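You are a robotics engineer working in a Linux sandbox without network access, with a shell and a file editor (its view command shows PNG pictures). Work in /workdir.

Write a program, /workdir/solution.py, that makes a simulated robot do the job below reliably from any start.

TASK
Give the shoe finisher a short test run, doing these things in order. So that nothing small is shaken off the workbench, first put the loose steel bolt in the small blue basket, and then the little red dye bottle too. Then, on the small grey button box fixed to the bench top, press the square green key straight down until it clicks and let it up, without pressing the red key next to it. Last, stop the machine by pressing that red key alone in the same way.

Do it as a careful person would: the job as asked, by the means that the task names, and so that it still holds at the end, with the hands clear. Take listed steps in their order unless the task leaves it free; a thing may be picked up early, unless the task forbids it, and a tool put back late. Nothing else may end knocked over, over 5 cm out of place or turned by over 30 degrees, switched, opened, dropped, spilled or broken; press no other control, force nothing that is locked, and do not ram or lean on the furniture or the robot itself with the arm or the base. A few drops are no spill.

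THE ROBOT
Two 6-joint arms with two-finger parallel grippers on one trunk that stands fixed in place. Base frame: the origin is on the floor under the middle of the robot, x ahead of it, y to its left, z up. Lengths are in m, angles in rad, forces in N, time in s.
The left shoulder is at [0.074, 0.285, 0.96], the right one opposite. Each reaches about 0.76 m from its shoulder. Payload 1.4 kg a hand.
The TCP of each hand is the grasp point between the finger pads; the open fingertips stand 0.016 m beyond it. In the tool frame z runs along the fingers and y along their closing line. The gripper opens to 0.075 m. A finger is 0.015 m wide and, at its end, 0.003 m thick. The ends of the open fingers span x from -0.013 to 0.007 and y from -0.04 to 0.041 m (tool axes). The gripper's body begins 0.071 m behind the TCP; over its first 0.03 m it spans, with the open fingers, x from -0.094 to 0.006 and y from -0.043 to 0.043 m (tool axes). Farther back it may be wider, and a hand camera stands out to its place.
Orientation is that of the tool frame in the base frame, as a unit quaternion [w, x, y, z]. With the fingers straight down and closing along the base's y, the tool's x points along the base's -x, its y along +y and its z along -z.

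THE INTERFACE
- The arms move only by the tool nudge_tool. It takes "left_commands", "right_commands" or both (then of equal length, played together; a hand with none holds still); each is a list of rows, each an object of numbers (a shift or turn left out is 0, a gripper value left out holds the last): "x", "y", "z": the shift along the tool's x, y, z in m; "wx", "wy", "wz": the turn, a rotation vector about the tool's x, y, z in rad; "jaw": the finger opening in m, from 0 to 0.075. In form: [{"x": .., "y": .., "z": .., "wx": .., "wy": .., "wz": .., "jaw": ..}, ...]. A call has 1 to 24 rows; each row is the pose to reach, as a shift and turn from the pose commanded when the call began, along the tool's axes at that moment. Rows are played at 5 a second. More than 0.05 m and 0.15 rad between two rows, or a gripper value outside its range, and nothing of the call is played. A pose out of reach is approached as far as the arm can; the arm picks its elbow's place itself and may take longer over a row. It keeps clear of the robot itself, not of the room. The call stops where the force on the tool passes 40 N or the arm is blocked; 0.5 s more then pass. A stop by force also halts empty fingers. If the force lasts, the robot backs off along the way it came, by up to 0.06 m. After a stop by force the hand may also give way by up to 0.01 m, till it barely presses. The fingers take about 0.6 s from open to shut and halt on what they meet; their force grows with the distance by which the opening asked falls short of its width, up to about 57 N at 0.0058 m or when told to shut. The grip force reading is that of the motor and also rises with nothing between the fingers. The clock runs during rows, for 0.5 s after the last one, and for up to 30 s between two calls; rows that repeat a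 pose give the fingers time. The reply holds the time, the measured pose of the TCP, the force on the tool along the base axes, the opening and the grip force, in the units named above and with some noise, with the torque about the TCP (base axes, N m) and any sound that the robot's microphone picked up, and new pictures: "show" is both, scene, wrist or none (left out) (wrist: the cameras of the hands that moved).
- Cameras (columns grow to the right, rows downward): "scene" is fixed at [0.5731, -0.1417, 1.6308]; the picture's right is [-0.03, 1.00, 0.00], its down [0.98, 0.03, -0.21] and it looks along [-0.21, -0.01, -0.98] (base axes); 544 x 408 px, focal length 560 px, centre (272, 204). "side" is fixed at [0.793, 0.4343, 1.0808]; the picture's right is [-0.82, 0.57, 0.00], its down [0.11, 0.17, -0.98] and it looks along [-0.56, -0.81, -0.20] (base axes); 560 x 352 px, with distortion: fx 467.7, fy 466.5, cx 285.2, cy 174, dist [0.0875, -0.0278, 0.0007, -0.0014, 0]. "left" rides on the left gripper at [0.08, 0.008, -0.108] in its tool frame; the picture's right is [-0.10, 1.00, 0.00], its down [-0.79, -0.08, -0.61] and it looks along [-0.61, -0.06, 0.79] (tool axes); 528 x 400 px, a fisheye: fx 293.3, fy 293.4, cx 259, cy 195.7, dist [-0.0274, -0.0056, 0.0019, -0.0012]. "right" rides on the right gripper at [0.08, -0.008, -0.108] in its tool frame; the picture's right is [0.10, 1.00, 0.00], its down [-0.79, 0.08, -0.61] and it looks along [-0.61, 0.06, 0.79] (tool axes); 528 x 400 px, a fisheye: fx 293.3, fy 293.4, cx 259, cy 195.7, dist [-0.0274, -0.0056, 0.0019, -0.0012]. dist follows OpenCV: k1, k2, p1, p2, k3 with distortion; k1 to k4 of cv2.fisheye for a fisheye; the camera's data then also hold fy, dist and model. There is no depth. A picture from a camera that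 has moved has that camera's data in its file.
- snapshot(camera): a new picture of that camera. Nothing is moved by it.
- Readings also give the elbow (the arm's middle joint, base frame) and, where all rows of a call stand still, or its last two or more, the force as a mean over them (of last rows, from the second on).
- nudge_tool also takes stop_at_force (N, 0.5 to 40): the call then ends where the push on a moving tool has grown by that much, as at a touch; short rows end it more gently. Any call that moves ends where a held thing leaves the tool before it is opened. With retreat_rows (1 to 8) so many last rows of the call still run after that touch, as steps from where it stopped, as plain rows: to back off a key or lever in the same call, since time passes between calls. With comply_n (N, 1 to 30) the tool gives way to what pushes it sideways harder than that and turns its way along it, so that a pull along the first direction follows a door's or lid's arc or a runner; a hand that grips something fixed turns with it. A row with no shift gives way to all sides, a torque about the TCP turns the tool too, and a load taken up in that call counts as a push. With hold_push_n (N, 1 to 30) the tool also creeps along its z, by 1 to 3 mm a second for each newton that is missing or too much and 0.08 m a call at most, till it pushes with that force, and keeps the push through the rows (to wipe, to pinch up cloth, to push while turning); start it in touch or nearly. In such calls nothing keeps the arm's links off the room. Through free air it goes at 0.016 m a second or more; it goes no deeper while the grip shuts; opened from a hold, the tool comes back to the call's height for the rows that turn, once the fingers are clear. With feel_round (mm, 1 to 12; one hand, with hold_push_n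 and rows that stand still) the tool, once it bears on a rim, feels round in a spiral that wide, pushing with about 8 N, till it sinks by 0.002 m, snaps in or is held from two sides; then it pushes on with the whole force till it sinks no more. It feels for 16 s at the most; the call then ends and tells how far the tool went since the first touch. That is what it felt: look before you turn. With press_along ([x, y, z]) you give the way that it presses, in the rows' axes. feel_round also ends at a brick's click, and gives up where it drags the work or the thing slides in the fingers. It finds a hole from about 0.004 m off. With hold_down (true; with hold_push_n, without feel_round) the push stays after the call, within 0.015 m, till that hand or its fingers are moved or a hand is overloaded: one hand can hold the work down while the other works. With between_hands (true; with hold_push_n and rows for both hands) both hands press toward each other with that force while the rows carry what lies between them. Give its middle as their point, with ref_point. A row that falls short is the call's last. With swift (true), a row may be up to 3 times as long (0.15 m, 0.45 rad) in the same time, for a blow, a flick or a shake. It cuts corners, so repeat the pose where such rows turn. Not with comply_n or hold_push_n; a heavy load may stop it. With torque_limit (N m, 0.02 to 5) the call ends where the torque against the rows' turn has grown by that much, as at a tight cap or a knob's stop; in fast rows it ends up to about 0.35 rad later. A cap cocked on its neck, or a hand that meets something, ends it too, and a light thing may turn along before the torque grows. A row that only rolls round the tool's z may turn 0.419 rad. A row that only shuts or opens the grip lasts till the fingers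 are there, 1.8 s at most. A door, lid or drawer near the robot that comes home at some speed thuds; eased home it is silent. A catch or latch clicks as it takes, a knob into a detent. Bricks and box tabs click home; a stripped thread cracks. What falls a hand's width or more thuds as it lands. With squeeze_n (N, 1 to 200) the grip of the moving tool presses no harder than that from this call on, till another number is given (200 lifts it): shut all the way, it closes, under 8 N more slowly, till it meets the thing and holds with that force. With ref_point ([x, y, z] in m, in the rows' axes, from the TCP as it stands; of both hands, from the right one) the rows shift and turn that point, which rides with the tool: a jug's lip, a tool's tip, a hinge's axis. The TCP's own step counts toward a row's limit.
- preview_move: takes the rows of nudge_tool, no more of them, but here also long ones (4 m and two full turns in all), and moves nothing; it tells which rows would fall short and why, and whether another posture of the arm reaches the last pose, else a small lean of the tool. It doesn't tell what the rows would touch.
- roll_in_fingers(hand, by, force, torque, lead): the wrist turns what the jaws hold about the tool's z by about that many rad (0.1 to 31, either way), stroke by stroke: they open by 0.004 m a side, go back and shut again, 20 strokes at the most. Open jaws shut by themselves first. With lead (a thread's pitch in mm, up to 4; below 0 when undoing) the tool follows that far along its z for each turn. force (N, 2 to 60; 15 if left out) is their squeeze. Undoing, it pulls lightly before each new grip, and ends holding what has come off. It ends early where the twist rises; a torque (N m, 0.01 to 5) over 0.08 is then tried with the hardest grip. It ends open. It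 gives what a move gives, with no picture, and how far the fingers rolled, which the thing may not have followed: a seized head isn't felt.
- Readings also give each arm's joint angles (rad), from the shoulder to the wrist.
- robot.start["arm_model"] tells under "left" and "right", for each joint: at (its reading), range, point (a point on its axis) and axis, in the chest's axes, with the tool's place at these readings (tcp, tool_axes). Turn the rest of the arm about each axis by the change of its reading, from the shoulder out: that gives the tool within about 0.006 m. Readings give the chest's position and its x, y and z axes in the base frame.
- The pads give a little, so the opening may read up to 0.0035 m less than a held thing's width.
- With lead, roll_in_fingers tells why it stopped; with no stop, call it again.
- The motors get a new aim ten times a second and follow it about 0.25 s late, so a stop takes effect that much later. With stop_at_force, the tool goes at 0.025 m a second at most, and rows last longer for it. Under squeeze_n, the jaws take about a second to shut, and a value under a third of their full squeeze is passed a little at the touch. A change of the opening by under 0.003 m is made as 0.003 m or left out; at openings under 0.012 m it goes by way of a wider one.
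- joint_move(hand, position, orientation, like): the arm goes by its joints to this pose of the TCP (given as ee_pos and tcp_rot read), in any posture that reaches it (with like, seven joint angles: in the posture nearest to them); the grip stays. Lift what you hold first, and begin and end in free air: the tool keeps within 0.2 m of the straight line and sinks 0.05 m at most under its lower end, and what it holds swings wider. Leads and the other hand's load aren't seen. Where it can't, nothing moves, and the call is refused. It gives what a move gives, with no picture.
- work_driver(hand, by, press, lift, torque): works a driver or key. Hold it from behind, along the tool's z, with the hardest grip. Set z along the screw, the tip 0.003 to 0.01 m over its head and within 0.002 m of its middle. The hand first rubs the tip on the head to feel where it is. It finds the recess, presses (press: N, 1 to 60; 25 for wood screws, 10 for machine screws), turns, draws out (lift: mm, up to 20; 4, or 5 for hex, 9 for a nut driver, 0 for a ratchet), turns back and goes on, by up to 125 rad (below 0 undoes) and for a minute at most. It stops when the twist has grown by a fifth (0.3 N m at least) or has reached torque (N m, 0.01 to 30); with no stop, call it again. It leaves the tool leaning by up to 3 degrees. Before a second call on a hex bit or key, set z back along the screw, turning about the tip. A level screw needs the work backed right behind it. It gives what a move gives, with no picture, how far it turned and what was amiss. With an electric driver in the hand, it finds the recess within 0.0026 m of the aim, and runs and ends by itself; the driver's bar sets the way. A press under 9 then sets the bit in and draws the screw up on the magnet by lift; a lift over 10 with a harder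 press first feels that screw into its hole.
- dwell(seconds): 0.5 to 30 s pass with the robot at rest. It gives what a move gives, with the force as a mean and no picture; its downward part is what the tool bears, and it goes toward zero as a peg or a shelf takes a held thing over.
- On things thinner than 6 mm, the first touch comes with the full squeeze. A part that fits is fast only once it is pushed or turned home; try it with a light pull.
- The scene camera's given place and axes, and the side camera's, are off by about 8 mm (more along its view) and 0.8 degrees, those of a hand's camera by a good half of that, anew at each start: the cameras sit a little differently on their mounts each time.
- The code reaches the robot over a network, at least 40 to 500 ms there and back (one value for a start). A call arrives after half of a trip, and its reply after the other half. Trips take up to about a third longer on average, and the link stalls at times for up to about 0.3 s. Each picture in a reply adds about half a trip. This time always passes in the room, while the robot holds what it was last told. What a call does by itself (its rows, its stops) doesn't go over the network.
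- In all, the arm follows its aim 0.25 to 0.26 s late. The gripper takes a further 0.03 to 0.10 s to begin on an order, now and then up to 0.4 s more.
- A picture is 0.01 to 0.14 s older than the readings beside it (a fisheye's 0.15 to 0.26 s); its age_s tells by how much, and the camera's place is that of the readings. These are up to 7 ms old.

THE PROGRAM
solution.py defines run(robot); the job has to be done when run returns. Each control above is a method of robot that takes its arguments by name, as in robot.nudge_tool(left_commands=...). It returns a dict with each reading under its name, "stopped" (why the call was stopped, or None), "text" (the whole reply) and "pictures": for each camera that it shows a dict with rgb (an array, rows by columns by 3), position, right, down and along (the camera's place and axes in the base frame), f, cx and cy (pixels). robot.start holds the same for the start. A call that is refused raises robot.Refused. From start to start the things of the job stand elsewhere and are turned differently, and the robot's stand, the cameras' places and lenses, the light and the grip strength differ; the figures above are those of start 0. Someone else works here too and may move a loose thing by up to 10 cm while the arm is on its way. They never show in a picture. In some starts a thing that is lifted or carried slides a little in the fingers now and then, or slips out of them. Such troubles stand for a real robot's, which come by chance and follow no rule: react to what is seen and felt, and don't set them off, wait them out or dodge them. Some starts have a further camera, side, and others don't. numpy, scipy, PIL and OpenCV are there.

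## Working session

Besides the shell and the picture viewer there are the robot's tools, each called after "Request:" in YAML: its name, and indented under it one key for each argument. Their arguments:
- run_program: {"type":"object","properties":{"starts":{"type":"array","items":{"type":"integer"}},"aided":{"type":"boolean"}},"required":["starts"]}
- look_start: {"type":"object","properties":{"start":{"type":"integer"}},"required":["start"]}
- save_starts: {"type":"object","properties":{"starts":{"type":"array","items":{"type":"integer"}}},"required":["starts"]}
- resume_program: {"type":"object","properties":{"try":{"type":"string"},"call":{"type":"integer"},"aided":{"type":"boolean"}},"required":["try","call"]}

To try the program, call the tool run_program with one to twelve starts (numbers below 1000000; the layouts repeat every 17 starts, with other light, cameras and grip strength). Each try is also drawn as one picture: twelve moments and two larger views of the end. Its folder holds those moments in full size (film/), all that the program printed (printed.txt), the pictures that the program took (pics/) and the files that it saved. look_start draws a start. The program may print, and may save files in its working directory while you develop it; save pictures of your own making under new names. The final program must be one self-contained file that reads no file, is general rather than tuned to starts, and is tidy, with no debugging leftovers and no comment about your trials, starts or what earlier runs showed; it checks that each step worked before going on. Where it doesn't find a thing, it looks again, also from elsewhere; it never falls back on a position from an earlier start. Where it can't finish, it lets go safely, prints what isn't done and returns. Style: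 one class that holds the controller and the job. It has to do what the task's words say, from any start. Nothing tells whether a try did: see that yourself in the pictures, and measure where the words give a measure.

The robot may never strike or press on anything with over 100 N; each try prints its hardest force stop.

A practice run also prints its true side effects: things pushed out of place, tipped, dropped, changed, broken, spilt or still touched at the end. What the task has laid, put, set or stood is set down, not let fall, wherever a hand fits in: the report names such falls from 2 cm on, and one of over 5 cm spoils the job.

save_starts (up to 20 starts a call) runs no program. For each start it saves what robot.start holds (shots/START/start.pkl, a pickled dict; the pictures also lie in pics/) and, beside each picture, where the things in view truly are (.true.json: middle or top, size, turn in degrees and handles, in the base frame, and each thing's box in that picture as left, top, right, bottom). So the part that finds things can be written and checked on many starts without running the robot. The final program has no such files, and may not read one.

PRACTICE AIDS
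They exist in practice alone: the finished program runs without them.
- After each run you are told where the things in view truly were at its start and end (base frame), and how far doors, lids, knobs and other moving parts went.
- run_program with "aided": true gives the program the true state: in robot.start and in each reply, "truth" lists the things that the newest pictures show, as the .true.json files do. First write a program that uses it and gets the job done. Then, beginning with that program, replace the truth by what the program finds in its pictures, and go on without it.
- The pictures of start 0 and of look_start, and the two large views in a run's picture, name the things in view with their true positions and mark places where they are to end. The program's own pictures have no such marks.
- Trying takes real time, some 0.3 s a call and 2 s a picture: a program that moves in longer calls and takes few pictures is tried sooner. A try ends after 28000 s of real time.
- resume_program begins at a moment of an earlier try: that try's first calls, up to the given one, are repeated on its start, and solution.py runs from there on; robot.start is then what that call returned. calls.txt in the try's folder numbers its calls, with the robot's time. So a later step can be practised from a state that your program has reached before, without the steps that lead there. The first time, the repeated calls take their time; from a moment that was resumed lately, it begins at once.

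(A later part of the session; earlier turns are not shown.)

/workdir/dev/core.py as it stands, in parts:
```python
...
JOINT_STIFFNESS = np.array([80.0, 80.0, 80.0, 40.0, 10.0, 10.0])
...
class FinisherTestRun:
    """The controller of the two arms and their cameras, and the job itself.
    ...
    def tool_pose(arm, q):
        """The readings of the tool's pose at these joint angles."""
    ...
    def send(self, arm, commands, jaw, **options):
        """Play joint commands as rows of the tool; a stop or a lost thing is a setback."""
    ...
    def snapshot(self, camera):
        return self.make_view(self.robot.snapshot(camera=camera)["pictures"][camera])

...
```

Request:
run_program:
  starts: [113,114,115,116,117,118,119,120,121,122,123,124]

```text
start 113: the program ran to its end; ended at 148 s after 92 calls; force stops 0; side effects: none; picture: runs/031_start113/film.png
truly, at the start (base frame, m): bolt middle [0.347, 0.268, 0.746], turned -93.0 degrees; small basket middle [0.33, -0.117, 0.777], turned -119.0 degrees; small dye bottle middle [0.47, 0.188, 0.776], turned 90.0 degrees; green bench button middle [0.559, -0.093, 0.793], slid to -0.0 (shut 0.0, open 0.005); red bench button middle [0.559, -0.147, 0.793], slid to -0.0 (shut 0.0, open 0.005); bottle cap middle [0.47, 0.188, 0.808], turned 90.0 degrees; red isolator switch middle [0.595, -0.249, 0.84], turned to 90.0 degrees (shut 0.0, open 90.0); polish tin lid middle [0.595, 0.34, 0.756], turned -90.0 degrees; top narrow drawer middle [0.401, -0.145, 0.601], slid to 0.0 (shut 0.0, open 0.27); sanding block middle [0.64, 0.12, 0.755], turned 95.0 degrees; polish tin middle [0.595, 0.34, 0.749], turned -90.0 degrees
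truly, at the end (base frame, m): bolt middle [0.308, -0.106, 0.75], turned -107.0 degrees; small basket middle [0.332, -0.115, 0.777], turned -118.0 degrees; small dye bottle middle [0.35, -0.119, 0.78], turned 21.0 degrees; green bench button middle [0.559, -0.093, 0.793], slid to -0.0 (shut 0.0, open 0.005); red bench button middle [0.559, -0.147, 0.793], slid to -0.0 (shut 0.0, open 0.005); bottle cap middle [0.35, -0.119, 0.812], turned 21.0 degrees; red isolator switch middle [0.595, -0.249, 0.84], turned to 90.0 degrees (shut 0.0, open 90.0); polish tin lid middle [0.595, 0.34, 0.756], turned -90.0 degrees; horsehair shoe brush middle [0.588, 0.528, 0.76], turned -180.0 degrees; scouring sponge middle [0.605, 0.445, 0.756]; polish tin middle [0.595, 0.34, 0.749], turned -90.0 degrees
truly, parts that move: green bench button slides from 0 (shut) to 5 (open) mm: -0 at the start, -0 to 5 on the way, -0 at the end; red bench button slides from 0 (shut) to 5 (open) mm: -0 at the start, -0 to 5 on the way, -0 at the end; red isolator switch turns from 0 (shut) to 90 (open) degrees: 90 at the start, 90 to 90 on the way, 90 at the end; top narrow drawer slides from 0 (shut) to 270 (open) mm: 0 at the start, 0 to 0 on the way, 0 at the end; sole ball turns from 0 (shut) to 50 (open) degrees: 0 at the start, 0 to 0 on the way, 0 at the end; sole toe turns from 0 (shut) to 50 (open) degrees: -0 at the start, -0 to -0 on the way, -0 at the end; brush drawer slides from 0 (shut) to 270 (open) mm: 0 at the start, 0 to 0 on the way, 0 at the end; second narrow drawer slides from 0 (shut) to 270 (open) mm: 0 at the start, 0 to 0 on the way, 0 at the end

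start 114: the program ran to its end; ended at 144 s after 92 calls; force stops 0; side effects: none; picture: runs/031_start114/film.png
truly, at the start (base frame, m): bolt middle [0.418, 0.219, 0.746], turned -8.0 degrees; small basket middle [0.408, 0.044, 0.777], turned -19.0 degrees; small dye bottle middle [0.47, 0.185, 0.776], turned 90.0 degrees; green bench button middle [0.559, -0.043, 0.793], slid to -0.0 (shut 0.0, open 0.005); red bench button middle [0.559, -0.097, 0.793], slid to -0.0 (shut 0.0, open 0.005); bottle cap middle [0.47, 0.185, 0.808], turned 90.0 degrees; red isolator switch middle [0.595, -0.199, 0.84], turned to 90.0 degrees (shut 0.0, open 90.0); polish tin lid middle [0.595, 0.39, 0.756], turned -90.0 degrees; sanding block middle [0.64, 0.17, 0.755], turned 95.0 degrees; polish tin middle [0.595, 0.39, 0.749], turned -90.0 degrees; top narrow drawer middle [0.401, -0.095, 0.601], slid to 0.0 (shut 0.0, open 0.27)
truly, at the end (base frame, m): bolt middle [0.401, 0.02, 0.75], turned -29.0 degrees; small basket middle [0.412, 0.043, 0.777], turned -22.0 degrees; small dye bottle middle [0.421, 0.078, 0.78], turned 122.0 degrees; green bench button middle [0.559, -0.043, 0.793], slid to -0.0 (shut 0.0, open 0.005); red bench button middle [0.559, -0.097, 0.793], slid to -0.0 (shut 0.0, open 0.005); polish tin lid middle [0.595, 0.39, 0.756], turned -90.0 degrees; bottle cap middle [0.421, 0.078, 0.812], turned 122.0 degrees; polish tin middle [0.595, 0.39, 0.749], turned -90.0 degrees; red isolator switch middle [0.595, -0.199, 0.84], turned to 90.0 degrees (shut 0.0, open 90.0); scouring sponge middle [0.605, 0.495, 0.756]; horsehair shoe brush middle [0.588, 0.578, 0.76], turned -180.0 degrees
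truly, parts that move: green bench button slides from 0 (shut) to 5 (open) mm: -0 at the start, -0 to 5 on the way, -0 at the end; red bench button slides from 0 (shut) to 5 (open) mm: -0 at the start, -0 to 5 on the way, -0 at the end; red isolator switch turns from 0 (shut) to 90 (open) degrees: 90 at the start, 90 to 90 on the way, 90 at the end; top narrow drawer slides from 0 (shut) to 270 (open) mm: 0 at the start, 0 to 0 on the way, 0 at the end; sole waist turns from 0 (shut) to 50 (open) degrees: -0 at the start, -0 to -0 on the way, -0 at the end; sole ball turns from 0 (shut) to 50 (open) degrees: 0 at the start, 0 to 0 on the way, 0 at the end; sole heel turns from 0 (shut) to 50 (open) degrees: 0 at the start, 0 to 0 on the way, 0 at the end; sole toe turns from 0 (shut) to 50 (open) degrees: -0 at the start, -0 to -0 on the way, -0 at the end
Trying again: the bottle has slid in the fingers.

start 115: the program ran to its end; ended at 162 s after 100 calls; force stops 0; side effects: none; picture: runs/031_start115/film.png
truly, at the start (base frame, m): bolt middle [0.318, 0.186, 0.746], turned 172.0 degrees; small basket middle [0.438, 0.074, 0.777], turned 36.0 degrees; small dye bottle middle [0.385, 0.35, 0.776], turned 135.0 degrees; green bench button middle [0.496, 0.365, 0.793], slid to -0.0 (shut 0.0, open 0.005); red bench button middle [0.535, 0.327, 0.793], slid to -0.0 (shut 0.0, open 0.005); bottle cap middle [0.385, 0.35, 0.808], turned 135.0 degrees; sanding block middle [0.403, 0.573, 0.755], turned 140.0 degrees; scouring sponge middle [0.513, 0.491, 0.756]; red isolator switch middle [0.632, 0.28, 0.84], turned to 90.0 degrees (shut 0.0, open 90.0); top narrow drawer middle [0.422, 0.217, 0.601], slid to 0.0 (shut 0.0, open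 0.27)
truly, at the end (base frame, m): bolt middle [0.427, 0.094, 0.75], turned 43.0 degrees; small basket middle [0.442, 0.077, 0.777], turned 38.0 degrees; small dye bottle middle [0.445, 0.051, 0.78], turned 83.0 degrees; green bench button middle [0.496, 0.365, 0.793], slid to -0.0 (shut 0.0, open 0.005); red bench button middle [0.535, 0.327, 0.793], slid to -0.0 (shut 0.0, open 0.005); sanding block middle [0.403, 0.573, 0.755], turned 140.0 degrees; scouring sponge middle [0.513, 0.491, 0.756]; polish tin lid middle [0.216, 0.697, 0.756], turned -45.0 degrees; polish tin middle [0.216, 0.697, 0.749], turned -45.0 degrees; sole waist middle [0.494, 0.652, 0.742], turned to -0.0 degrees (shut 0.0, open 50.0); gum sole middle [0.454, 0.694, 0.742], turned 132.0 degrees; sole heel middle [0.527, 0.618, 0.742], turned to 0.0 degrees (shut 0.0, open 50.0); red isolator switch middle [0.632, 0.28, 0.84], turned to 90.0 degrees (shut 0.0, open 90.0); sole ball middle [0.415, 0.741, 0.742], turned to 0.0 degrees (shut 0.0, open 50.0); scouring sponge middle [0.148, 0.778, 0.756]
truly, parts that move: green bench button slides from 0 (shut) to 5 (open) mm: -0 at the start, -0 to 5 on the way, -0 at the end; red bench button slides from 0 (shut) to 5 (open) mm: -0 at the start, -0 to 5 on the way, -0 at the end; red isolator switch turns from 0 (shut) to 90 (open) degrees: 90 at the start, 90 to 90 on the way, 90 at the end; top narrow drawer slides from 0 (shut) to 270 (open) mm: 0 at the start, 0 to 0 on the way, 0 at the end; sole waist turns from 0 (shut) to 50 (open) degrees: -0 at the start, -0 to -0 on the way, -0 at the end; sole heel turns from 0 (shut) to 50 (open) degrees: 0 at the start, 0 to 0 on the way, 0 at the end; sole ball turns from 0 (shut) to 50 (open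) degrees: 0 at the start, 0 to 0 on the way, 0 at the end; second narrow drawer slides from 0 (shut) to 270 (open) mm: 0 at the start, 0 to 0 on the way, 0 at the end
Trying again: the bolt is not where it was.

start 116: the program ran to its end; ended at 192 s after 98 calls; force stops 0; side effects: none; picture: runs/031_start116/film.png
truly, at the start (base frame, m): bolt middle [0.392, 0.236, 0.746], turned -15.0 degrees; small basket middle [0.506, 0.011, 0.777], turned -34.0 degrees; small dye bottle middle [0.57, 0.314, 0.776], turned 90.0 degrees; green bench button middle [0.659, 0.007, 0.793], slid to -0.0 (shut 0.0, open 0.005); red bench button middle [0.659, -0.047, 0.793], slid to -0.0 (shut 0.0, open 0.005); bottle cap middle [0.57, 0.314, 0.808], turned 90.0 degrees
truly, at the end (base frame, m): bolt middle [0.526, 0.026, 0.75], turned -43.0 degrees; small basket middle [0.501, 0.014, 0.777], turned -36.0 degrees; small dye bottle middle [0.476, -0.01, 0.78], turned 58.0 degrees; green bench button middle [0.659, 0.007, 0.793], slid to -0.0 (shut 0.0, open 0.005); red bench button middle [0.659, -0.047, 0.793], slid to -0.0 (shut 0.0, open 0.005)
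truly, parts that move: green bench button slides from 0 (shut) to 5 (open) mm: -0 at the start, -0 to 5 on the way, -0 at the end; red bench button slides from 0 (shut) to 5 (open) mm: -0 at the start, -0 to 5 on the way, -0 at the end; top narrow drawer slides from 0 (shut) to 270 (open) mm: 0 at the start, 0 to 0 on the way, 0 at the end; red isolator switch turns from 0 (shut) to 90 (open) degrees: 90 at the start, 90 to 90 on the way, 90 at the end; second narrow drawer slides from 0 (shut) to 270 (open) mm: 0 at the start, 0 to 0 on the way, 0 at the end; sole heel turns from 0 (shut) to 50 (open) degrees: 0 at the start, 0 to 0 on the way, 0 at the end; sole waist turns from 0 (shut) to 50 (open) degrees: -0 at the start, -0 to -0 on the way, -0 at the end; sole ball turns from 0 (shut) to 50 (open) degrees: 0 at the start, 0 to 0 on the way, 0 at the end
Trying again: the bottle has slid in the fingers.

start 117: the program ran to its end; ended at 181 s after 101 calls; force stops 0; side effects: none; picture: runs/031_start117/film.png
truly, at the start (base frame, m): bolt middle [0.469, -0.061, 0.746], turned -18.0 degrees; small basket middle [0.533, -0.111, 0.777], turned -1.0 degrees; small dye bottle middle [0.485, 0.03, 0.776], turned 90.0 degrees; green bench button middle [0.609, -0.093, 0.793], slid to -0.0 (shut 0.0, open 0.005); red bench button middle [0.609, -0.147, 0.793], slid to -0.0 (shut 0.0, open 0.005); bottle cap middle [0.485, 0.03, 0.808], turned 90.0 degrees; red isolator switch middle [0.645, -0.249, 0.84], turned to 90.0 degrees (shut 0.0, open 90.0); top narrow drawer middle [0.451, -0.145, 0.601], slid to 0.0 (shut 0.0, open 0.27)
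truly, at the end (base frame, m): bolt middle [0.535, -0.088, 0.75], turned 4.0 degrees; small basket middle [0.532, -0.064, 0.777], turned -6.0 degrees; small dye bottle middle [0.539, -0.036, 0.78], turned 97.0 degrees; green bench button middle [0.609, -0.093, 0.793], slid to -0.0 (shut 0.0, open 0.005); red bench button middle [0.609, -0.147, 0.793], slid to -0.0 (shut 0.0, open 0.005)
truly, parts that move: green bench button slides from 0 (shut) to 5 (open) mm: -0 at the start, -0 to 5 on the way, -0 at the end; red bench button slides from 0 (shut) to 5 (open) mm: -0 at the start, -0 to 5 on the way, -0 at the end; red isolator switch turns from 0 (shut) to 90 (open) degrees: 90 at the start, 90 to 90 on the way, 90 at the end; top narrow drawer slides from 0 (shut) to 270 (open) mm: 0 at the start, 0 to 0 on the way, 0 at the end; sole heel turns from 0 (shut) to 50 (open) degrees: 0 at the start, 0 to 0 on the way, 0 at the end; sole waist turns from 0 (shut) to 50 (open) degrees: -0 at the start, -0 to -0 on the way, -0 at the end; small spray bottle trigger turns from 0 (shut) to 20 (open) degrees: -0 at the start, -0 to -0 on the way, -0 at the end
Trying again: the basket has moved.
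Trying again: the bottle has slid in the fingers.

start 118: the program ran to its end; ended at 152 s after 90 calls; force stops 0; side effects: none; picture: runs/031_start118/film.png
truly, at the start (base frame, m): bolt middle [0.328, 0.044, 0.746], turned 142.0 degrees; small basket middle [0.457, -0.112, 0.777], turned 141.0 degrees; small dye bottle middle [0.513, 0.08, 0.776], turned 90.0 degrees; green bench button middle [0.559, -0.043, 0.793], slid to -0.0 (shut 0.0, open 0.005); red bench button middle [0.559, -0.097, 0.793], slid to -0.0 (shut 0.0, open 0.005); bottle cap middle [0.513, 0.08, 0.808], turned 90.0 degrees; red isolator switch middle [0.595, -0.199, 0.84], turned to 90.0 degrees (shut 0.0, open 90.0); top narrow drawer middle [0.401, -0.095, 0.601], slid to 0.0 (shut 0.0, open 0.27); shoe finisher plug middle [0.695, -0.205, 0.85], turned -180.0 degrees
truly, at the end (base frame, m): bolt middle [0.484, -0.092, 0.75], turned -130.0 degrees; small basket middle [0.457, -0.112, 0.777], turned 141.0 degrees; small dye bottle middle [0.455, -0.107, 0.78], turned 16.0 degrees; green bench button middle [0.559, -0.043, 0.793], slid to -0.0 (shut 0.0, open 0.005); red bench button middle [0.559, -0.097, 0.793], slid to -0.0 (shut 0.0, open 0.005); bottle cap middle [0.455, -0.107, 0.812], turned 16.0 degrees; polish tin lid middle [0.595, 0.39, 0.756], turned -90.0 degrees; polish tin middle [0.595, 0.39, 0.749], turned -90.0 degrees; scouring sponge middle [0.605, 0.495, 0.756]; red isolator switch middle [0.595, -0.199, 0.84], turned to 90.0 degrees (shut 0.0, open 90.0)
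truly, parts that move: green bench button slides from 0 (shut) to 5 (open) mm: -0 at the start, -0 to 5 on the way, -0 at the end; red bench button slides from 0 (shut) to 5 (open) mm: -0 at the start, -0 to 5 on the way, -0 at the end; red isolator switch turns from 0 (shut) to 90 (open) degrees: 90 at the start, 90 to 90 on the way, 90 at the end; top narrow drawer slides from 0 (shut) to 270 (open) mm: 0 at the start, 0 to 0 on the way, 0 at the end; second narrow drawer slides from 0 (shut) to 270 (open) mm: 0 at the start, 0 to 0 on the way, 0 at the end; sole heel turns from 0 (shut) to 50 (open) degrees: 0 at the start, 0 to 0 on the way, 0 at the end; sole waist turns from 0 (shut) to 50 (open) degrees: -0 at the start, -0 to -0 on the way, -0 at the end; sole ball turns from 0 (shut) to 50 (open) degrees: 0 at the start, 0 to 0 on the way, 0 at the end

start 119: the program ran to its end; ended at 139 s after 88 calls; force stops 0; side effects: none; picture: runs/031_start119/film.png
truly, at the start (base frame, m): bolt middle [0.468, -0.122, 0.746], turned 93.0 degrees; small basket middle [0.415, -0.241, 0.777], turned -107.0 degrees; small dye bottle middle [0.52, -0.064, 0.776], turned 90.0 degrees; green bench button middle [0.609, -0.093, 0.793], slid to -0.0 (shut 0.0, open 0.005); red bench button middle [0.609, -0.147, 0.793], slid to -0.0 (shut 0.0, open 0.005); bottle cap middle [0.52, -0.064, 0.808], turned 90.0 degrees; red isolator switch middle [0.645, -0.249, 0.84], turned to 90.0 degrees (shut 0.0, open 90.0); top narrow drawer middle [0.451, -0.145, 0.601], slid to 0.0 (shut 0.0, open 0.27)
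truly, at the end (base frame, m): bolt middle [0.439, -0.243, 0.75], turned 86.0 degrees; small basket middle [0.416, -0.239, 0.777], turned -106.0 degrees; small dye bottle middle [0.393, -0.233, 0.78], turned 163.0 degrees; green bench button middle [0.609, -0.093, 0.793], slid to -0.0 (shut 0.0, open 0.005); red bench button middle [0.609, -0.147, 0.793], slid to -0.0 (shut 0.0, open 0.005); bottle cap middle [0.393, -0.233, 0.812], turned 163.0 degrees; polish tin lid middle [0.645, 0.34, 0.756], turned -90.0 degrees
truly, parts that move: green bench button slides from 0 (shut) to 5 (open) mm: -0 at the start, -0 to 5 on the way, -0 at the end; red bench button slides from 0 (shut) to 5 (open) mm: -0 at the start, -0 to 5 on the way, -0 at the end; red isolator switch turns from 0 (shut) to 90 (open) degrees: 90 at the start, 90 to 90 on the way, 90 at the end; top narrow drawer slides from 0 (shut) to 270 (open) mm: 0 at the start, 0 to 0 on the way, 0 at the end; sole heel turns from 0 (shut) to 50 (open) degrees: 0 at the start, 0 to 0 on the way, 0 at the end; second narrow drawer slides from 0 (shut) to 270 (open) mm: 0 at the start, 0 to 0 on the way, 0 at the end; sole waist turns from 0 (shut) to 50 (open) degrees: -0 at the start, -0 to -0 on the way, -0 at the end; small spray bottle trigger turns from 0 (shut) to 20 (open) degrees: -0 at the start, -0 to -0 on the way, -0 at the end

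start 120: the program ran to its end; ended at 174 s after 104 calls; force stops 0; side effects: none; picture: runs/031_start120/film.png
truly, at the start (base frame, m): bolt middle [0.448, -0.034, 0.746], turned -47.0 degrees; small basket middle [0.381, -0.169, 0.777], turned -13.0 degrees; small dye bottle middle [0.449, 0.08, 0.776], turned 90.0 degrees; green bench button middle [0.609, -0.043, 0.793], slid to -0.0 (shut 0.0, open 0.005); red bench button middle [0.609, -0.097, 0.793], slid to -0.0 (shut 0.0, open 0.005); bottle cap middle [0.449, 0.08, 0.808], turned 90.0 degrees; red isolator switch middle [0.645, -0.199, 0.84], turned to 90.0 degrees (shut 0.0, open 90.0); top narrow drawer middle [0.451, -0.095, 0.601], slid to 0.0 (shut 0.0, open 0.27)
truly, at the end (base frame, m): bolt middle [0.358, -0.184, 0.75], turned 152.0 degrees; small basket middle [0.381, -0.169, 0.777], turned -12.0 degrees; small dye bottle middle [0.379, -0.188, 0.757], turned -5.0 degrees; green bench button middle [0.609, -0.043, 0.793], slid to -0.0 (shut 0.0, open 0.005); red bench button middle [0.609, -0.097, 0.793], slid to -0.0 (shut 0.0, open 0.005); bottle cap middle [0.382, -0.157, 0.757], turned -5.0 degrees
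truly, parts that move: green bench button slides from 0 (shut) to 5 (open) mm: -0 at the start, -0 to 5 on the way, -0 at the end; red bench button slides from 0 (shut) to 5 (open) mm: -0 at the start, -0 to 5 on the way, -0 at the end; red isolator switch turns from 0 (shut) to 90 (open) degrees: 90 at the start, 90 to 90 on the way, 90 at the end; top narrow drawer slides from 0 (shut) to 270 (open) mm: 0 at the start, 0 to 0 on the way, 0 at the end; sole heel turns from 0 (shut) to 50 (open) degrees: 0 at the start, 0 to 0 on the way, 0 at the end; second narrow drawer slides from 0 (shut) to 270 (open) mm: 0 at the start, 0 to 0 on the way, 0 at the end; sole waist turns from 0 (shut) to 50 (open) degrees: -0 at the start, -0 to -0 on the way, -0 at the end; sole heel turns from 0 (shut) to 50 (open) degrees: 0 at the start, 0 to 0 on the way, 0 at the end
Trying again: the bottle has left the fingers.

start 121: the program ran to its end; ended at 180 s after 91 calls; force stops 0; side effects: none; picture: runs/031_start121/film.png
truly, at the start (base frame, m): bolt middle [0.522, 0.212, 0.746], turned -54.0 degrees; small basket middle [0.46, 0.112, 0.777], turned -107.0 degrees; small dye bottle middle [0.47, 0.26, 0.776], turned 90.0 degrees; green bench button middle [0.559, -0.043, 0.793], slid to -0.0 (shut 0.0, open 0.005); red bench button middle [0.559, -0.097, 0.793], slid to -0.0 (shut 0.0, open 0.005); bottle cap middle [0.47, 0.26, 0.808], turned 90.0 degrees; red isolator switch middle [0.595, -0.199, 0.84], turned to 90.0 degrees (shut 0.0, open 90.0); top narrow drawer middle [0.401, -0.095, 0.601], slid to 0.0 (shut 0.0, open 0.27); horsehair shoe brush middle [0.588, 0.578, 0.76], turned -180.0 degrees; scouring sponge middle [0.605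, 0.495, 0.756]; polish tin lid middle [0.595, 0.39, 0.756], turned -90.0 degrees
truly, at the end (base frame, m): bolt middle [0.4, 0.164, 0.75], turned -104.0 degrees; small basket middle [0.421, 0.158, 0.777], turned -108.0 degrees; small dye bottle middle [0.45, 0.163, 0.78], turned 27.0 degrees; green bench button middle [0.559, -0.043, 0.793], slid to -0.0 (shut 0.0, open 0.005); red bench button middle [0.559, -0.097, 0.793], slid to -0.0 (shut 0.0, open 0.005); bottle cap middle [0.45, 0.163, 0.812], turned 27.0 degrees; polish tin lid middle [0.595, 0.39, 0.756], turned -90.0 degrees; polish tin middle [0.595, 0.39, 0.749], turned -90.0 degrees; scouring sponge middle [0.605, 0.495, 0.756]; red isolator switch middle [0.595, -0.199, 0.84], turned to 90.0 degrees (shut 0.0, open 90.0); horsehair shoe brush middle [0.588, 0.578, 0.76], turned -180.0 degrees
truly, parts that move: green bench button slides from 0 (shut) to 5 (open) mm: -0 at the start, -0 to 5 on the way, -0 at the end; red bench button slides from 0 (shut) to 5 (open) mm: -0 at the start, -0 to 5 on the way, -0 at the end; red isolator switch turns from 0 (shut) to 90 (open) degrees: 90 at the start, 90 to 90 on the way, 90 at the end; top narrow drawer slides from 0 (shut) to 270 (open) mm: 0 at the start, 0 to 0 on the way, 0 at the end; sole waist turns from 0 (shut) to 50 (open) degrees: -0 at the start, -0 to -0 on the way, -0 at the end; sole heel turns from 0 (shut) to 50 (open) degrees: 0 at the start, 0 to 0 on the way, 0 at the end; sole ball turns from 0 (shut) to 50 (open) degrees: 0 at the start, 0 to 0 on the way, 0 at the end; sole toe turns from 0 (shut) to 50 (open) degrees: -0 at the start, -0 to -0 on the way, -0 at the end
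Trying again: the basket has moved.

start 122: the program ran to its end; ended at 148 s after 92 calls; force stops 0; side effects: none; picture: runs/031_start122/film.png
truly, at the start (base frame, m): bolt middle [0.488, -0.12, 0.746], turned -44.0 degrees; small basket middle [0.379, -0.093, 0.777], turned 98.0 degrees; small dye bottle middle [0.52, 0.056, 0.776], turned 90.0 degrees; green bench button middle [0.609, 0.007, 0.793], slid to -0.0 (shut 0.0, open 0.005); red bench button middle [0.609, -0.047, 0.793], slid to -0.0 (shut 0.0, open 0.005); bottle cap middle [0.52, 0.056, 0.808], turned 90.0 degrees; red isolator switch middle [0.645, -0.149, 0.84], turned to 90.0 degrees (shut 0.0, open 90.0)
truly, at the end (base frame, m): bolt middle [0.353, -0.097, 0.75], turned -76.0 degrees; small basket middle [0.379, -0.092, 0.777], turned 99.0 degrees; small dye bottle middle [0.398, -0.092, 0.78], turned 48.0 degrees; green bench button middle [0.609, 0.007, 0.793], slid to -0.0 (shut 0.0, open 0.005); red bench button middle [0.609, -0.047, 0.793], slid to -0.0 (shut 0.0, open 0.005); bottle cap middle [0.398, -0.092, 0.812], turned 48.0 degrees
truly, parts that move: green bench button slides from 0 (shut) to 5 (open) mm: -0 at the start, -0 to 5 on the way, -0 at the end; red bench button slides from 0 (shut) to 5 (open) mm: -0 at the start, -0 to 5 on the way, -0 at the end; red isolator switch turns from 0 (shut) to 90 (open) degrees: 90 at the start, 90 to 90 on the way, 90 at the end; top narrow drawer slides from 0 (shut) to 270 (open) mm: 0 at the start, 0 to 0 on the way, 0 at the end; second narrow drawer slides from 0 (shut) to 270 (open) mm: 0 at the start, 0 to 0 on the way, 0 at the end; sole heel turns from 0 (shut) to 50 (open) degrees: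 0 at the start, 0 to 0 on the way, 0 at the end; sole waist turns from 0 (shut) to 50 (open) degrees: -0 at the start, -0 to -0 on the way, -0 at the end; sole ball turns from 0 (shut) to 50 (open) degrees: 0 at the start, 0 to 0 on the way, 0 at the end

start 123: the program ran to its end; ended at 155 s after 99 calls; force stops 0; side effects: none; picture: runs/031_start123/film.png
truly, at the start (base frame, m): bolt middle [0.472, 0.147, 0.746], turned 20.0 degrees; small basket middle [0.421, -0.147, 0.777], turned -121.0 degrees; small dye bottle middle [0.52, 0.157, 0.776], turned 90.0 degrees; green bench button middle [0.609, -0.093, 0.793], slid to -0.0 (shut 0.0, open 0.005); red bench button middle [0.609, -0.147, 0.793], slid to -0.0 (shut 0.0, open 0.005); red isolator switch middle [0.645, -0.249, 0.84], turned to 90.0 degrees (shut 0.0, open 90.0); bottle cap middle [0.52, 0.157, 0.808], turned 90.0 degrees; top narrow drawer middle [0.451, -0.145, 0.601], slid to 0.0 (shut 0.0, open 0.27); horsehair shoe brush middle [0.638, 0.528, 0.76], turned -180.0 degrees
truly, at the end (base frame, m): bolt middle [0.397, -0.133, 0.75], turned 48.0 degrees; small basket middle [0.421, -0.147, 0.777], turned -121.0 degrees; small dye bottle middle [0.434, -0.162, 0.78], turned -3.0 degrees; green bench button middle [0.609, -0.093, 0.793], slid to -0.0 (shut 0.0, open 0.005); red bench button middle [0.609, -0.147, 0.793], slid to -0.0 (shut 0.0, open 0.005); bottle cap middle [0.434, -0.162, 0.812], turned -3.0 degrees; red isolator switch middle [0.645, -0.249, 0.84], turned to 90.0 degrees (shut 0.0, open 90.0)
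truly, parts that move: green bench button slides from 0 (shut) to 5 (open) mm: -0 at the start, -0 to 5 on the way, -0 at the end; red bench button slides from 0 (shut) to 5 (open) mm: -0 at the start, -0 to 5 on the way, -0 at the end; red isolator switch turns from 0 (shut) to 90 (open) degrees: 90 at the start, 90 to 90 on the way, 90 at the end; top narrow drawer slides from 0 (shut) to 270 (open) mm: 0 at the start, 0 to 0 on the way, 0 at the end; sole waist turns from 0 (shut) to 50 (open) degrees: -0 at the start, -0 to -0 on the way, -0 at the end; sole ball turns from 0 (shut) to 50 (open) degrees: 0 at the start, 0 to 0 on the way, 0 at the end; sole heel turns from 0 (shut) to 50 (open) degrees: 0 at the start, 0 to 0 on the way, 0 at the end; sole toe turns from 0 (shut) to 50 (open) degrees: -0 at the start, -0 to -0 on the way, -0 at the end

start 124: the program ran to its end; ended at 175 s after 92 calls; force stops 0; side effects: none; picture: runs/031_start124/film.png
truly, at the start (base frame, m): bolt middle [0.519, -0.095, 0.746], turned -40.0 degrees; small basket middle [0.438, -0.212, 0.777], turned -114.0 degrees; small dye bottle middle [0.52, 0.001, 0.776], turned 90.0 degrees; green bench button middle [0.609, -0.093, 0.793], slid to -0.0 (shut 0.0, open 0.005); red bench button middle [0.609, -0.147, 0.793], slid to -0.0 (shut 0.0, open 0.005); bottle cap middle [0.52, 0.001, 0.808], turned 90.0 degrees; red isolator switch middle [0.645, -0.249, 0.84], turned to 90.0 degrees (shut 0.0, open 90.0); top narrow drawer middle [0.451, -0.145, 0.601], slid to 0.0 (shut 0.0, open 0.27)
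truly, at the end (base frame, m): bolt middle [0.418, -0.205, 0.75], turned -107.0 degrees; small basket middle [0.44, -0.209, 0.777], turned -112.0 degrees; small dye bottle middle [0.468, -0.22, 0.78], turned 118.0 degrees; green bench button middle [0.609, -0.093, 0.793], slid to -0.0 (shut 0.0, open 0.005); red bench button middle [0.609, -0.147, 0.793], slid to -0.0 (shut 0.0, open 0.005); bottle cap middle [0.468, -0.22, 0.812], turned 118.0 degrees
truly, parts that move: green bench button slides from 0 (shut) to 5 (open) mm: -0 at the start, -0 to 5 on the way, -0 at the end; red bench button slides from 0 (shut) to 5 (open) mm: -0 at the start, -0 to 5 on the way, -0 at the end; red isolator switch turns from 0 (shut) to 90 (open) degrees: 90 at the start, 90 to 90 on the way, 90 at the end; top narrow drawer slides from 0 (shut) to 270 (open) mm: 0 at the start, 0 to 0 on the way, 0 at the end; sole heel turns from 0 (shut) to 50 (open) degrees: 0 at the start, 0 to 0 on the way, 0 at the end; sole waist turns from 0 (shut) to 50 (open) degrees: -0 at the start, -0 to -0 on the way, -0 at the end; second narrow drawer slides from 0 (shut) to 270 (open) mm: 0 at the start, 0 to 0 on the way, 0 at the end; small spray bottle trigger turns from 0 (shut) to 20 (open) degrees: -0 at the start, -0 to -0 on the way, -0 at the end
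```

```bash
cd /workdir; python dev/summ.py 031 | sed 's/^031_start//; s/PRESS_KEY //g; s/|[0-9]* WITHDRAW.*//' | cut -c1-300; sed -n '/PICK bottle/,/PRESS_KEY green/p' runs/031_start120/log.txt | cut -c1-135; grep -h " grip " runs/031_start11[467]/log.txt
```

```text
113 |16 PICK bolt l0.0 gap6.7 |38 PLACE left l1.6 |62 PICK bottle l0.1 gap24.8 |78 PLACE left l2.6 |105 green r0.3 !73 click |126 red r0.2 !86 click 
114 |16 PICK bolt l0.1 gap6.8 |37 PLACE left l1.4 |59 PICK bottle l0.0 gap24.8 <pick the bottle has slid in the fingers> |76 PLACE left l0.1 |97 green r0.5 !73 click |122 red r0.3 !86 click 
115 |15 PICK bolt l0.0 no-bolt <pick the bolt is not where it was> |31 SEARCH bolt |34 PICK bolt l0.4 gap7.0 |54 PLACE left l1.4 |79 PICK bottle l0.0 gap24.6 |95 PLACE left l1.0 |120 green l0.0 !83 click |141 red l0.0 nk !94 click 
116 |18 PICK bolt l0.0 gap6.9 |46 PLACE left l1.9 |74 PICK bottle l0.2 gap25.3 <pick the bottle has slid in the fingers> |98 PLACE left l0.3 no-bottle |124 SEARCH bottle no-bottle no-bottle |134 green r1.8 nk !77 click |162 red r1.3 !92 click 
117 |18 PICK bolt r2.1 gap6.5 |43 PLACE right r1.3 <place the basket has moved> |47 PLACE right r1.9 |75 PICK bottle l0.7 gap24.5 <pick the bottle has slid in the fingers> |102 PLACE left l0.4 |128 green r0.7 nk !84 click |155 red r0.6 !96 click 
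118 |16 PICK bolt l0.0 gap6.7 |39 PLACE left l4.9 |66 PICK bottle l0.5 gap25.2 |82 PLACE left l1.8 |111 green r0.5 !73 click |131 red r0.4 !84 click 
119 |16 PICK bolt r0.3 gap6.6 |33 PLACE right r1.7 |55 PICK bottle r0.2 gap25.2 |76 PLACE right r0.1 |99 green r0.5 !73 click, click |119 red r0.5 !83 click 
120 |17 PICK bolt r0.1 gap6.8 |34 PLACE right r1.2 |56 PICK bottle r0.3 gap24.7 !42 stopped in row 7 (right han <pick the bottle has left the fingers> |75 SEARCH bottle |79 PICK bottle l0.0 gap24.7 |100 PLACE left l6.3 |127 green r0.8 !83 click |149 red r0.6 !98 click 
121 |17 PICK bolt l0.7 no-bolt no-bolt gap6.6 |45 PLACE left l1.0 <place the basket has moved> |51 PLACE left l1.2 |83 PICK bottle l0.0 gap24.6 |102 PLACE left l0.6 |131 green r0.5 !74 click |155 red r0.3 !85 click 
122 |16 PICK bolt r2.2 #12FAIL #14FAIL #17FAIL gap6.6 |35 PLACE right r1.2 |56 PICK bottle l0.2 gap25.2 |74 PLACE left l0.3 |99 green l0.9 nk !74 click |121 red r0.9 !86 click 
123 |15 PICK bolt l1.1 gap6.7 |36 PLACE left l2.4 |63 PICK bottle l0.5 gap24.6 |83 PLACE left l5.3 |113 green r0.6 !80 click |133 red r0.6 !93 click 
124 |19 PICK bolt r1.1 gap6.6 |40 PLACE right r0.9 |70 PICK bottle r0.3 gap25.2 |95 PLACE right r0.2 |122 green r0.6 !73 click |148 red r0.5 !86 click 
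  56.4 PICK bottle
  56.4 APPROACH bottle right cost 0.3 [45.  23.5  0. ] rise 45 0.054
  61.2   #35 move r [431.4  76.5 165. ] err [ 1.1 -1.9  1.5] 0.6d Fz -2.4 gap 53.8
  61.2   #36 look r  d [ 0.7 -2.3 -4.2] tip 144.2
  61.2   find bottle 1 0.79 [443.4  90.2] 7 up off 1.3
  63.7   #37 move r [439.6  86.5 102.5] err [-0.3  1.3  0.8] 0.2d Fz 1.8 gap 53.8
  63.7   #38 look r  d [ 0.1 -0.9 -0.9] tip 84.8
  63.7   find bottle 1 0.79 [444.8  90.1] 0 up off 1.4
  66.3   #39 move r [441.   86.4  57.5] err [-0.6  0.9 -1.7] 0.2d Fz 1.8 gap 53.8
  66.3   #40 look r  d [-0.8  0.4 -0.1] tip 38.2
  69.9   #41 jaw 0.0 gap 0.0247 16.2
  72.9    !! 42 nudge_tool stopped in row 7 (right hand): the held thing left the tool; the commanded pose is now the measured one None
  72.9 EXC pick the bottle has left the fingers
  74.6   #43 move r [430.7  79.2 165. ] err [ 0.3 -0.6 -4.1] 0.6d Fz -2.1 gap 0.0
  74.6 SEARCH bottle
  78.6   #44 move r [ 249.9 -420.   246.8] err [-1.5  1.2 -3.8] 0.4d Fz -1.2 gap 0.0
  78.6   find basket 1 1.00 [ 378.3 -160.4] 77  off 0.3
  78.6   find bottle 1 0.79 [397.7  57.6] 209  
  78.6 PICK bottle
  78.6 APPROACH bottle left cost 0.0 [29.2  3.4  0. ] rise 32 0.054
  83.2   #46 move l [393.2  55.1 165. ] err [ 1.3  0.6 -0.6] 0.1d Fz -1.8 gap 54.1
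  83.2   #47 look l  d [3.7 0.4 0.3] tip 148.1
  83.2   find bottle 1 0.77 [399.3  58.2] 209  off 1.7
  86.4   #48 move l [397.8  57.4  48.6] err [-1.2 -2.1 -0.6] 0.2d Fz 1.1 gap 54.1
  86.4   #49 look l  d [-0.2  0.4 -0.4] tip 31.1
  86.4   find bottle 1 0.70 [400.6  59. ] 28  off 1.6
  88.2   #50 move l [399.1  58.2  48.6] err [-1.9 -0.2 -0.9] 0.4d Fz 1.0 gap 54.1
  88.2   #51 look l  d [-1.  -1.1 -0.1] tip 31.1
  88.2   find bottle 1 0.73 [400.2  58.9] 209  off 0.4
  90.7   #52 move l [398.8  58.1  16.4] err [-1.5  1.4  0.1] 0.6d push 0 F [-2.4, 1.0, 1.8] dq [ 2.4  1.8 -2.7 -5.6  7.9  1.1] gap 54.1
  92.1   #53 move l [398.8  58.1  11.4] err [-0.7  1.   3.3] 0.3d push 0 F [-2.2, 1.3, 2.5] dq [  0.1   7.3   0.9 -11.7   2.2  -3.2] ga
  92.1   #54 look l  d [0.1 0.5 0.5] tip -1.4
  95.6   #55 jaw 0.0 gap 0.0247 15.9
  98.0   #56 move l [400.4  57.9  91. ] err [ 0.3  1.7 -2.7] 0.4d Fz -2.6 gap 24.7
  99.9   #57 move l [398.1  56.9 165. ] err [-1.3  1.3  0.4] 0.5d Fz -2.5 gap 24.7
  99.9   #58 look l  d [ 1.1 -0.  -0.6] tip 148.4
  99.9 PLACE left
  99.9 APPROACH basket left cost 6.3 [-83.4  35.   -3.1] rise 62 None
 108.0   #60 move l [ 379.2 -157.8  165. ] err [1.4 2.  1.2] 0.8d Fz -1.1 gap 24.7
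 108.0   #61 look l  d [-2.2  3.5 -3.4] tip 145.0
 108.0   find basket 1 0.38 [ 378.7 -159.8] 78  off 0.7
 110.0   #62 move l [ 380.2 -170.9  121.8] err [ 0.3 -1.   4.7] 0.8d Fz -0.5 gap 24.7
 110.0   #63 look l  d [0.  0.5 0.1] tip 108.9
 110.0   find basket 1 0.43 [ 377.5 -161.5] 77  off 2.0
 111.8   #64 move l [ 378.9 -172.5  121.8] err [ 0.7 -1.6  0.7] 0.5d Fz 1.2 gap 24.7
 111.8   #65 look l  d [-0.   0.  -0.3] tip 104.4
 111.8   find basket 1 0.43 [ 377.9 -160.4] 77  off 1.1
 114.2   #66 move l [ 379.3 -171.4   82. ] err [-2.3  2.1 -4.7] 1.2d Fz -0.3 gap 24.7
 114.2   #67 look l  d [-1.3 -1.4  0.5] tip 59.6
 116.3   #68 move l [ 379.3 -171.4   60. ] err [-0.1 -0.6 -3.5] 0.3d push 0 F [-1.1, -0.1, 1.0] dq [ -0.  -10.    5.6   1.7  -3.9  -3.8
 116.3   #69 look l  d [-1.   0.2  0. ] tip 38.5
 117.9   #70 jaw 0.033 gap 0.0328 0.0
 120.4   #71 move l [ 379.3 -171.4   90. ] err [ 0.8 -2.8 -1.4] 0.5d Fz -1.7 gap 32.8
 122.2   #72 move l [ 379.3 -150.5  165. ] err [-0.5 -1.5 -1.8] 0.4d Fz -2.5 gap 32.8
 122.2   #73 look l  d [-0.6 -1.5 -0.9] tip 144.2
 127.0   #74 move l [249.9 420.  246.8] err [-1.8 -2.5  1.3] 0.7d Fz -2.1 gap 32.8
 127.0   find basket 2 1.00 [ 378.7 -159.9] 78  off 1.0
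 127.0   find bottle 2 0.78 [ 375.2 -177. ] 86  off 5.7
 127.0 PRESS_KEY green
  74.7   grip 28.2 mm 0 d
  80.2   grip -0.2 mm -0 d
  82.2   grip -0.3 mm -0 d
  95.6   grip 34.4 mm 0 d
 103.2   grip -2.7 mm 4 d
 105.8   grip -1.9 mm 3 d
  99.1   grip 26.9 mm 2 d
 104.8   grip 0.1 mm 1 d
 107.4   grip 0.3 mm -0 d
 109.7   grip -0.1 mm 1 d
```

```bash
cd /workdir && for r in 031_start114 031_start116 031_start117 014_start9; do echo $r; sed -n '/PICK bottle/,/APPROACH basket/p' runs/$r/log.txt | grep "APPROACH bottle\|jaw\|grip \|move" | tail -5 | cut -c1-120; grep "APPROACH bottle" runs/$r/log.txt; done; echo; for d in runs/0[123]*; do [ -f $d/log.txt ] && grep -m1 " grip " $d/log.txt | awk '{printf "%s ",$3}'; done; echo; n=$(grep -B1 -m1 " grip " runs/031_start116/log.txt | grep -oP '#\K\d+'); m=$(grep -B1 -m1 " grip " runs/031_start114/log.txt | grep -oP '#\K\d+'); echo $n $m; python dev/show.py 031_start116 1 2 $((n-4)) $n >/dev/null; cp view/m.png view/a.png; python dev/show.py 031_start114 1 2 $((m-4)) $m > /dev/null; python -c "
import cv2,numpy as np
a=cv2.imread('view/a.png');b=cv2.imread('view/m.png');cv2.imwrite('view/m.png',np.vstack([a,b]))"
```

```text
031_start114
  70.8   #42 jaw 0.0 gap 0.0248 15.6
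  73.1   #43 move l [461.3 178.4 126.7] err [-1.6  1.  -5.3] 0.7d Fz -2.2 gap 23.0
  74.7   #44 move l [461.5 178.4 171.7] err [0.3 1.3 0.6] 0.4d Fz -3.4 gap 23.0
  74.7   grip 28.2 mm 0 d
  76.5   #46 move l [462.5 179.9 200.1] err [ 0.1 -0.4  2.6] 0.3d Fz -1.2 gap 23.0
  59.1 APPROACH bottle left cost 0.0 [45.  -0.6  0. ] rise 45 0.054
031_start116
  91.1   #46 jaw 0.0 gap 0.0253 15.1
  93.8   #47 move l [560.4 316.6 129.6] err [-1.4  0.  -7.8] 0.5d Fz -3.4 gap 22.3
  95.6   #48 move l [552.7 316.6 174.6] err [-0.5  0.8  0.7] 0.4d Fz -2.5 gap 22.3
  95.6   grip 34.4 mm 0 d
  98.0   #50 move l [546.1 316.9 209.3] err [-0.4 -0.   3. ] 0.4d Fz -2.3 gap 22.3
  74.3 APPROACH bottle left cost 0.2 [-0.  19.5  0. ] rise 45 0.054
031_start117
  94.7   #53 jaw 0.0 gap 0.0245 15.6
  97.3   #54 move l [491.   29.4 132.3] err [-0.5  0.8 -5.6] 0.5d Fz -3.5 gap 22.8
  99.1   #55 move l [480.9  39.6 177.3] err [-0.4  0.4  0.2] 0.4d Fz -3.7 gap 22.8
  99.1   grip 26.9 mm 2 d
 101.5   #57 move l [472.6  45.8 204.8] err [-0.4  0.4  0.5] 0.2d Fz -2.6 gap 22.8
  75.1 APPROACH bottle left cost 0.7 [-45.   35.5   0. ] rise 45 0.054
014_start9
  86.3   #43 move l [518.4 205.6 102.5] err [ 1.7 -0.8  2.2] 0.3d Fz 0.0 gap 53.8
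  89.5   #45 move l [518.5 206.3  57.5] err [ 0.7  0.7 -0.3] 0.0d Fz 2.0 gap 53.8
  93.3   #47 jaw 0.0 gap 0.0247 16.4
  95.9   #48 move l [519.4 206.7 135. ] err [-1.4  1.  -5.6] 0.7d Fz -3.1 gap 23.0
  97.5   #49 move l [517.7 212.8 165. ] err [-0.8  0.4  2. ] 0.3d Fz -2.9 gap 23.0
  74.3 APPROACH bottle left cost 0.3 [-75.   23.5   0. ] [0. 0. 0.] 0.054

-1.7 0.0 -4.1 -0.2 -1.6 0.3 35.7 19.8 -0.3 1.1 0.6 0.0 -1.8 3.3 0.0 1.3 0.3 -1.1 -0.7 0.0 -0.6 -0.2 0.9 -2.7 28.2 -0.8 34.4 26.9 0.6 -2.1 0.0 -1.0 -0.2 -0.0 
49 45
```

View /workdir/view/m.png

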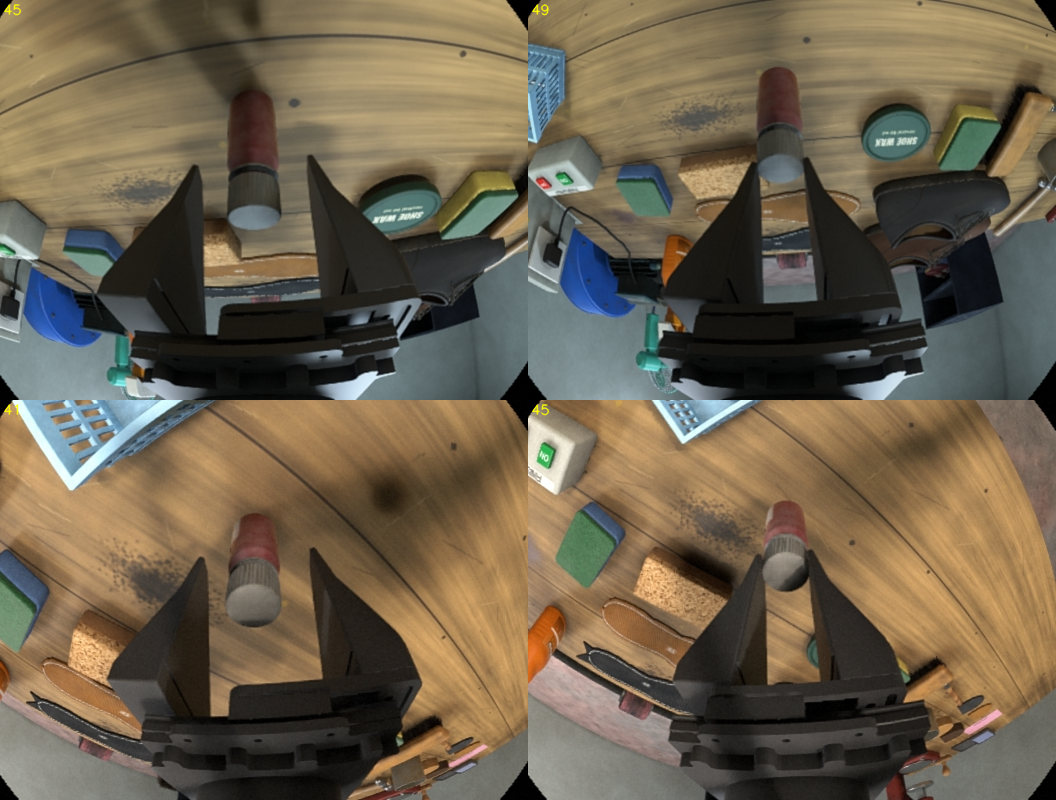

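```bash
cd /workdir && grep -B4 -A3 "click, click" runs/031_start119/log.txt | cut -c1-150; cat > dev/exp_press.py <<'E'

def run(robot):
    np.set_printoptions(linewidth=200,suppress=True,precision=1)
    class P:
        Refused=robot.Refused
        start=dict(robot.start)
        def __getattr__(s,k): return getattr(robot,k)
    P.start['pictures']={c:robot.snapshot(camera=c)['pictures'][c] for c in('left','right')}
    P.start.setdefault('chest position',[0,0,.96])
    J=FinisherTestRun(P()); arm=J.arms[1]; J.bench=.74
    levers=(J.tool_pose(arm,arm.q+1e-3*np.eye(6))[0]-arm.p)[:,2]/1e-3; c0=arm.command.copy()
    for f in [1,2,3,4,5,6,4,2,1,0,6,3,0,-1,6,3,0,-2,6,3,0,-3,3,6]:
        n=int(abs(f-((c0-arm.command)[1]/(levers/JOINT_STIFFNESS)[1]))+.5)
        r=J.send(arm,np.linspace(arm.command,c0-f*levers/JOINT_STIFFNESS,n+1)[1:],None,show='wrist')
        t=[t for t in r['truth'] if t['name'].startswith('green')]
        print(f,'z %.1f'%(1e3*arm.p[2]),'Fz',r['right_wrist_force'][2],'key',t and [v for k,v in t[0].items() if 'slid' in k or k=='centre'],r.get('heard'))
E
cat dev/core.py dev/exp_press.py > solution.py
```

```text
 107.7   #70 move r [587.1 -70.7  87.7] err [-1.   0.2 -2.3] 0.3d Fz -0.2 gap 0.8
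 107.7   #71 look r  d [ 0.8  0.8 -1.4] tip 66.6
 107.7   keys [ 2.2  0.5 -2.5]
 109.9   #72 move r [587.1 -70.7  68.7] err [ 1.  -0.8  3.9] 0.2d push 0 F [1.4, 0.2, 2.7] dq [  2.7   2.1  10.7 -10.2   3.1   1.7] gap 0.8
 111.9    !! 73 nudge_tool None click, click
 111.9   #73 bear 5 [588.  -72.   67.2] F [-4.1, -0.9, 7.0]
 113.5   #74 bear 3 [587.6 -72.   66.5] F [-7.0, -1.5, 8.6]
 115.7   #75 move r [587.1 -70.7  73.7] err [0.2 0.2 2.2] 0.2d push 0 F [-5.6, -2.0, -1.1] dq [ 0.  -0.7 10.2 -9.4  1.5  3.5] gap 0.8
```

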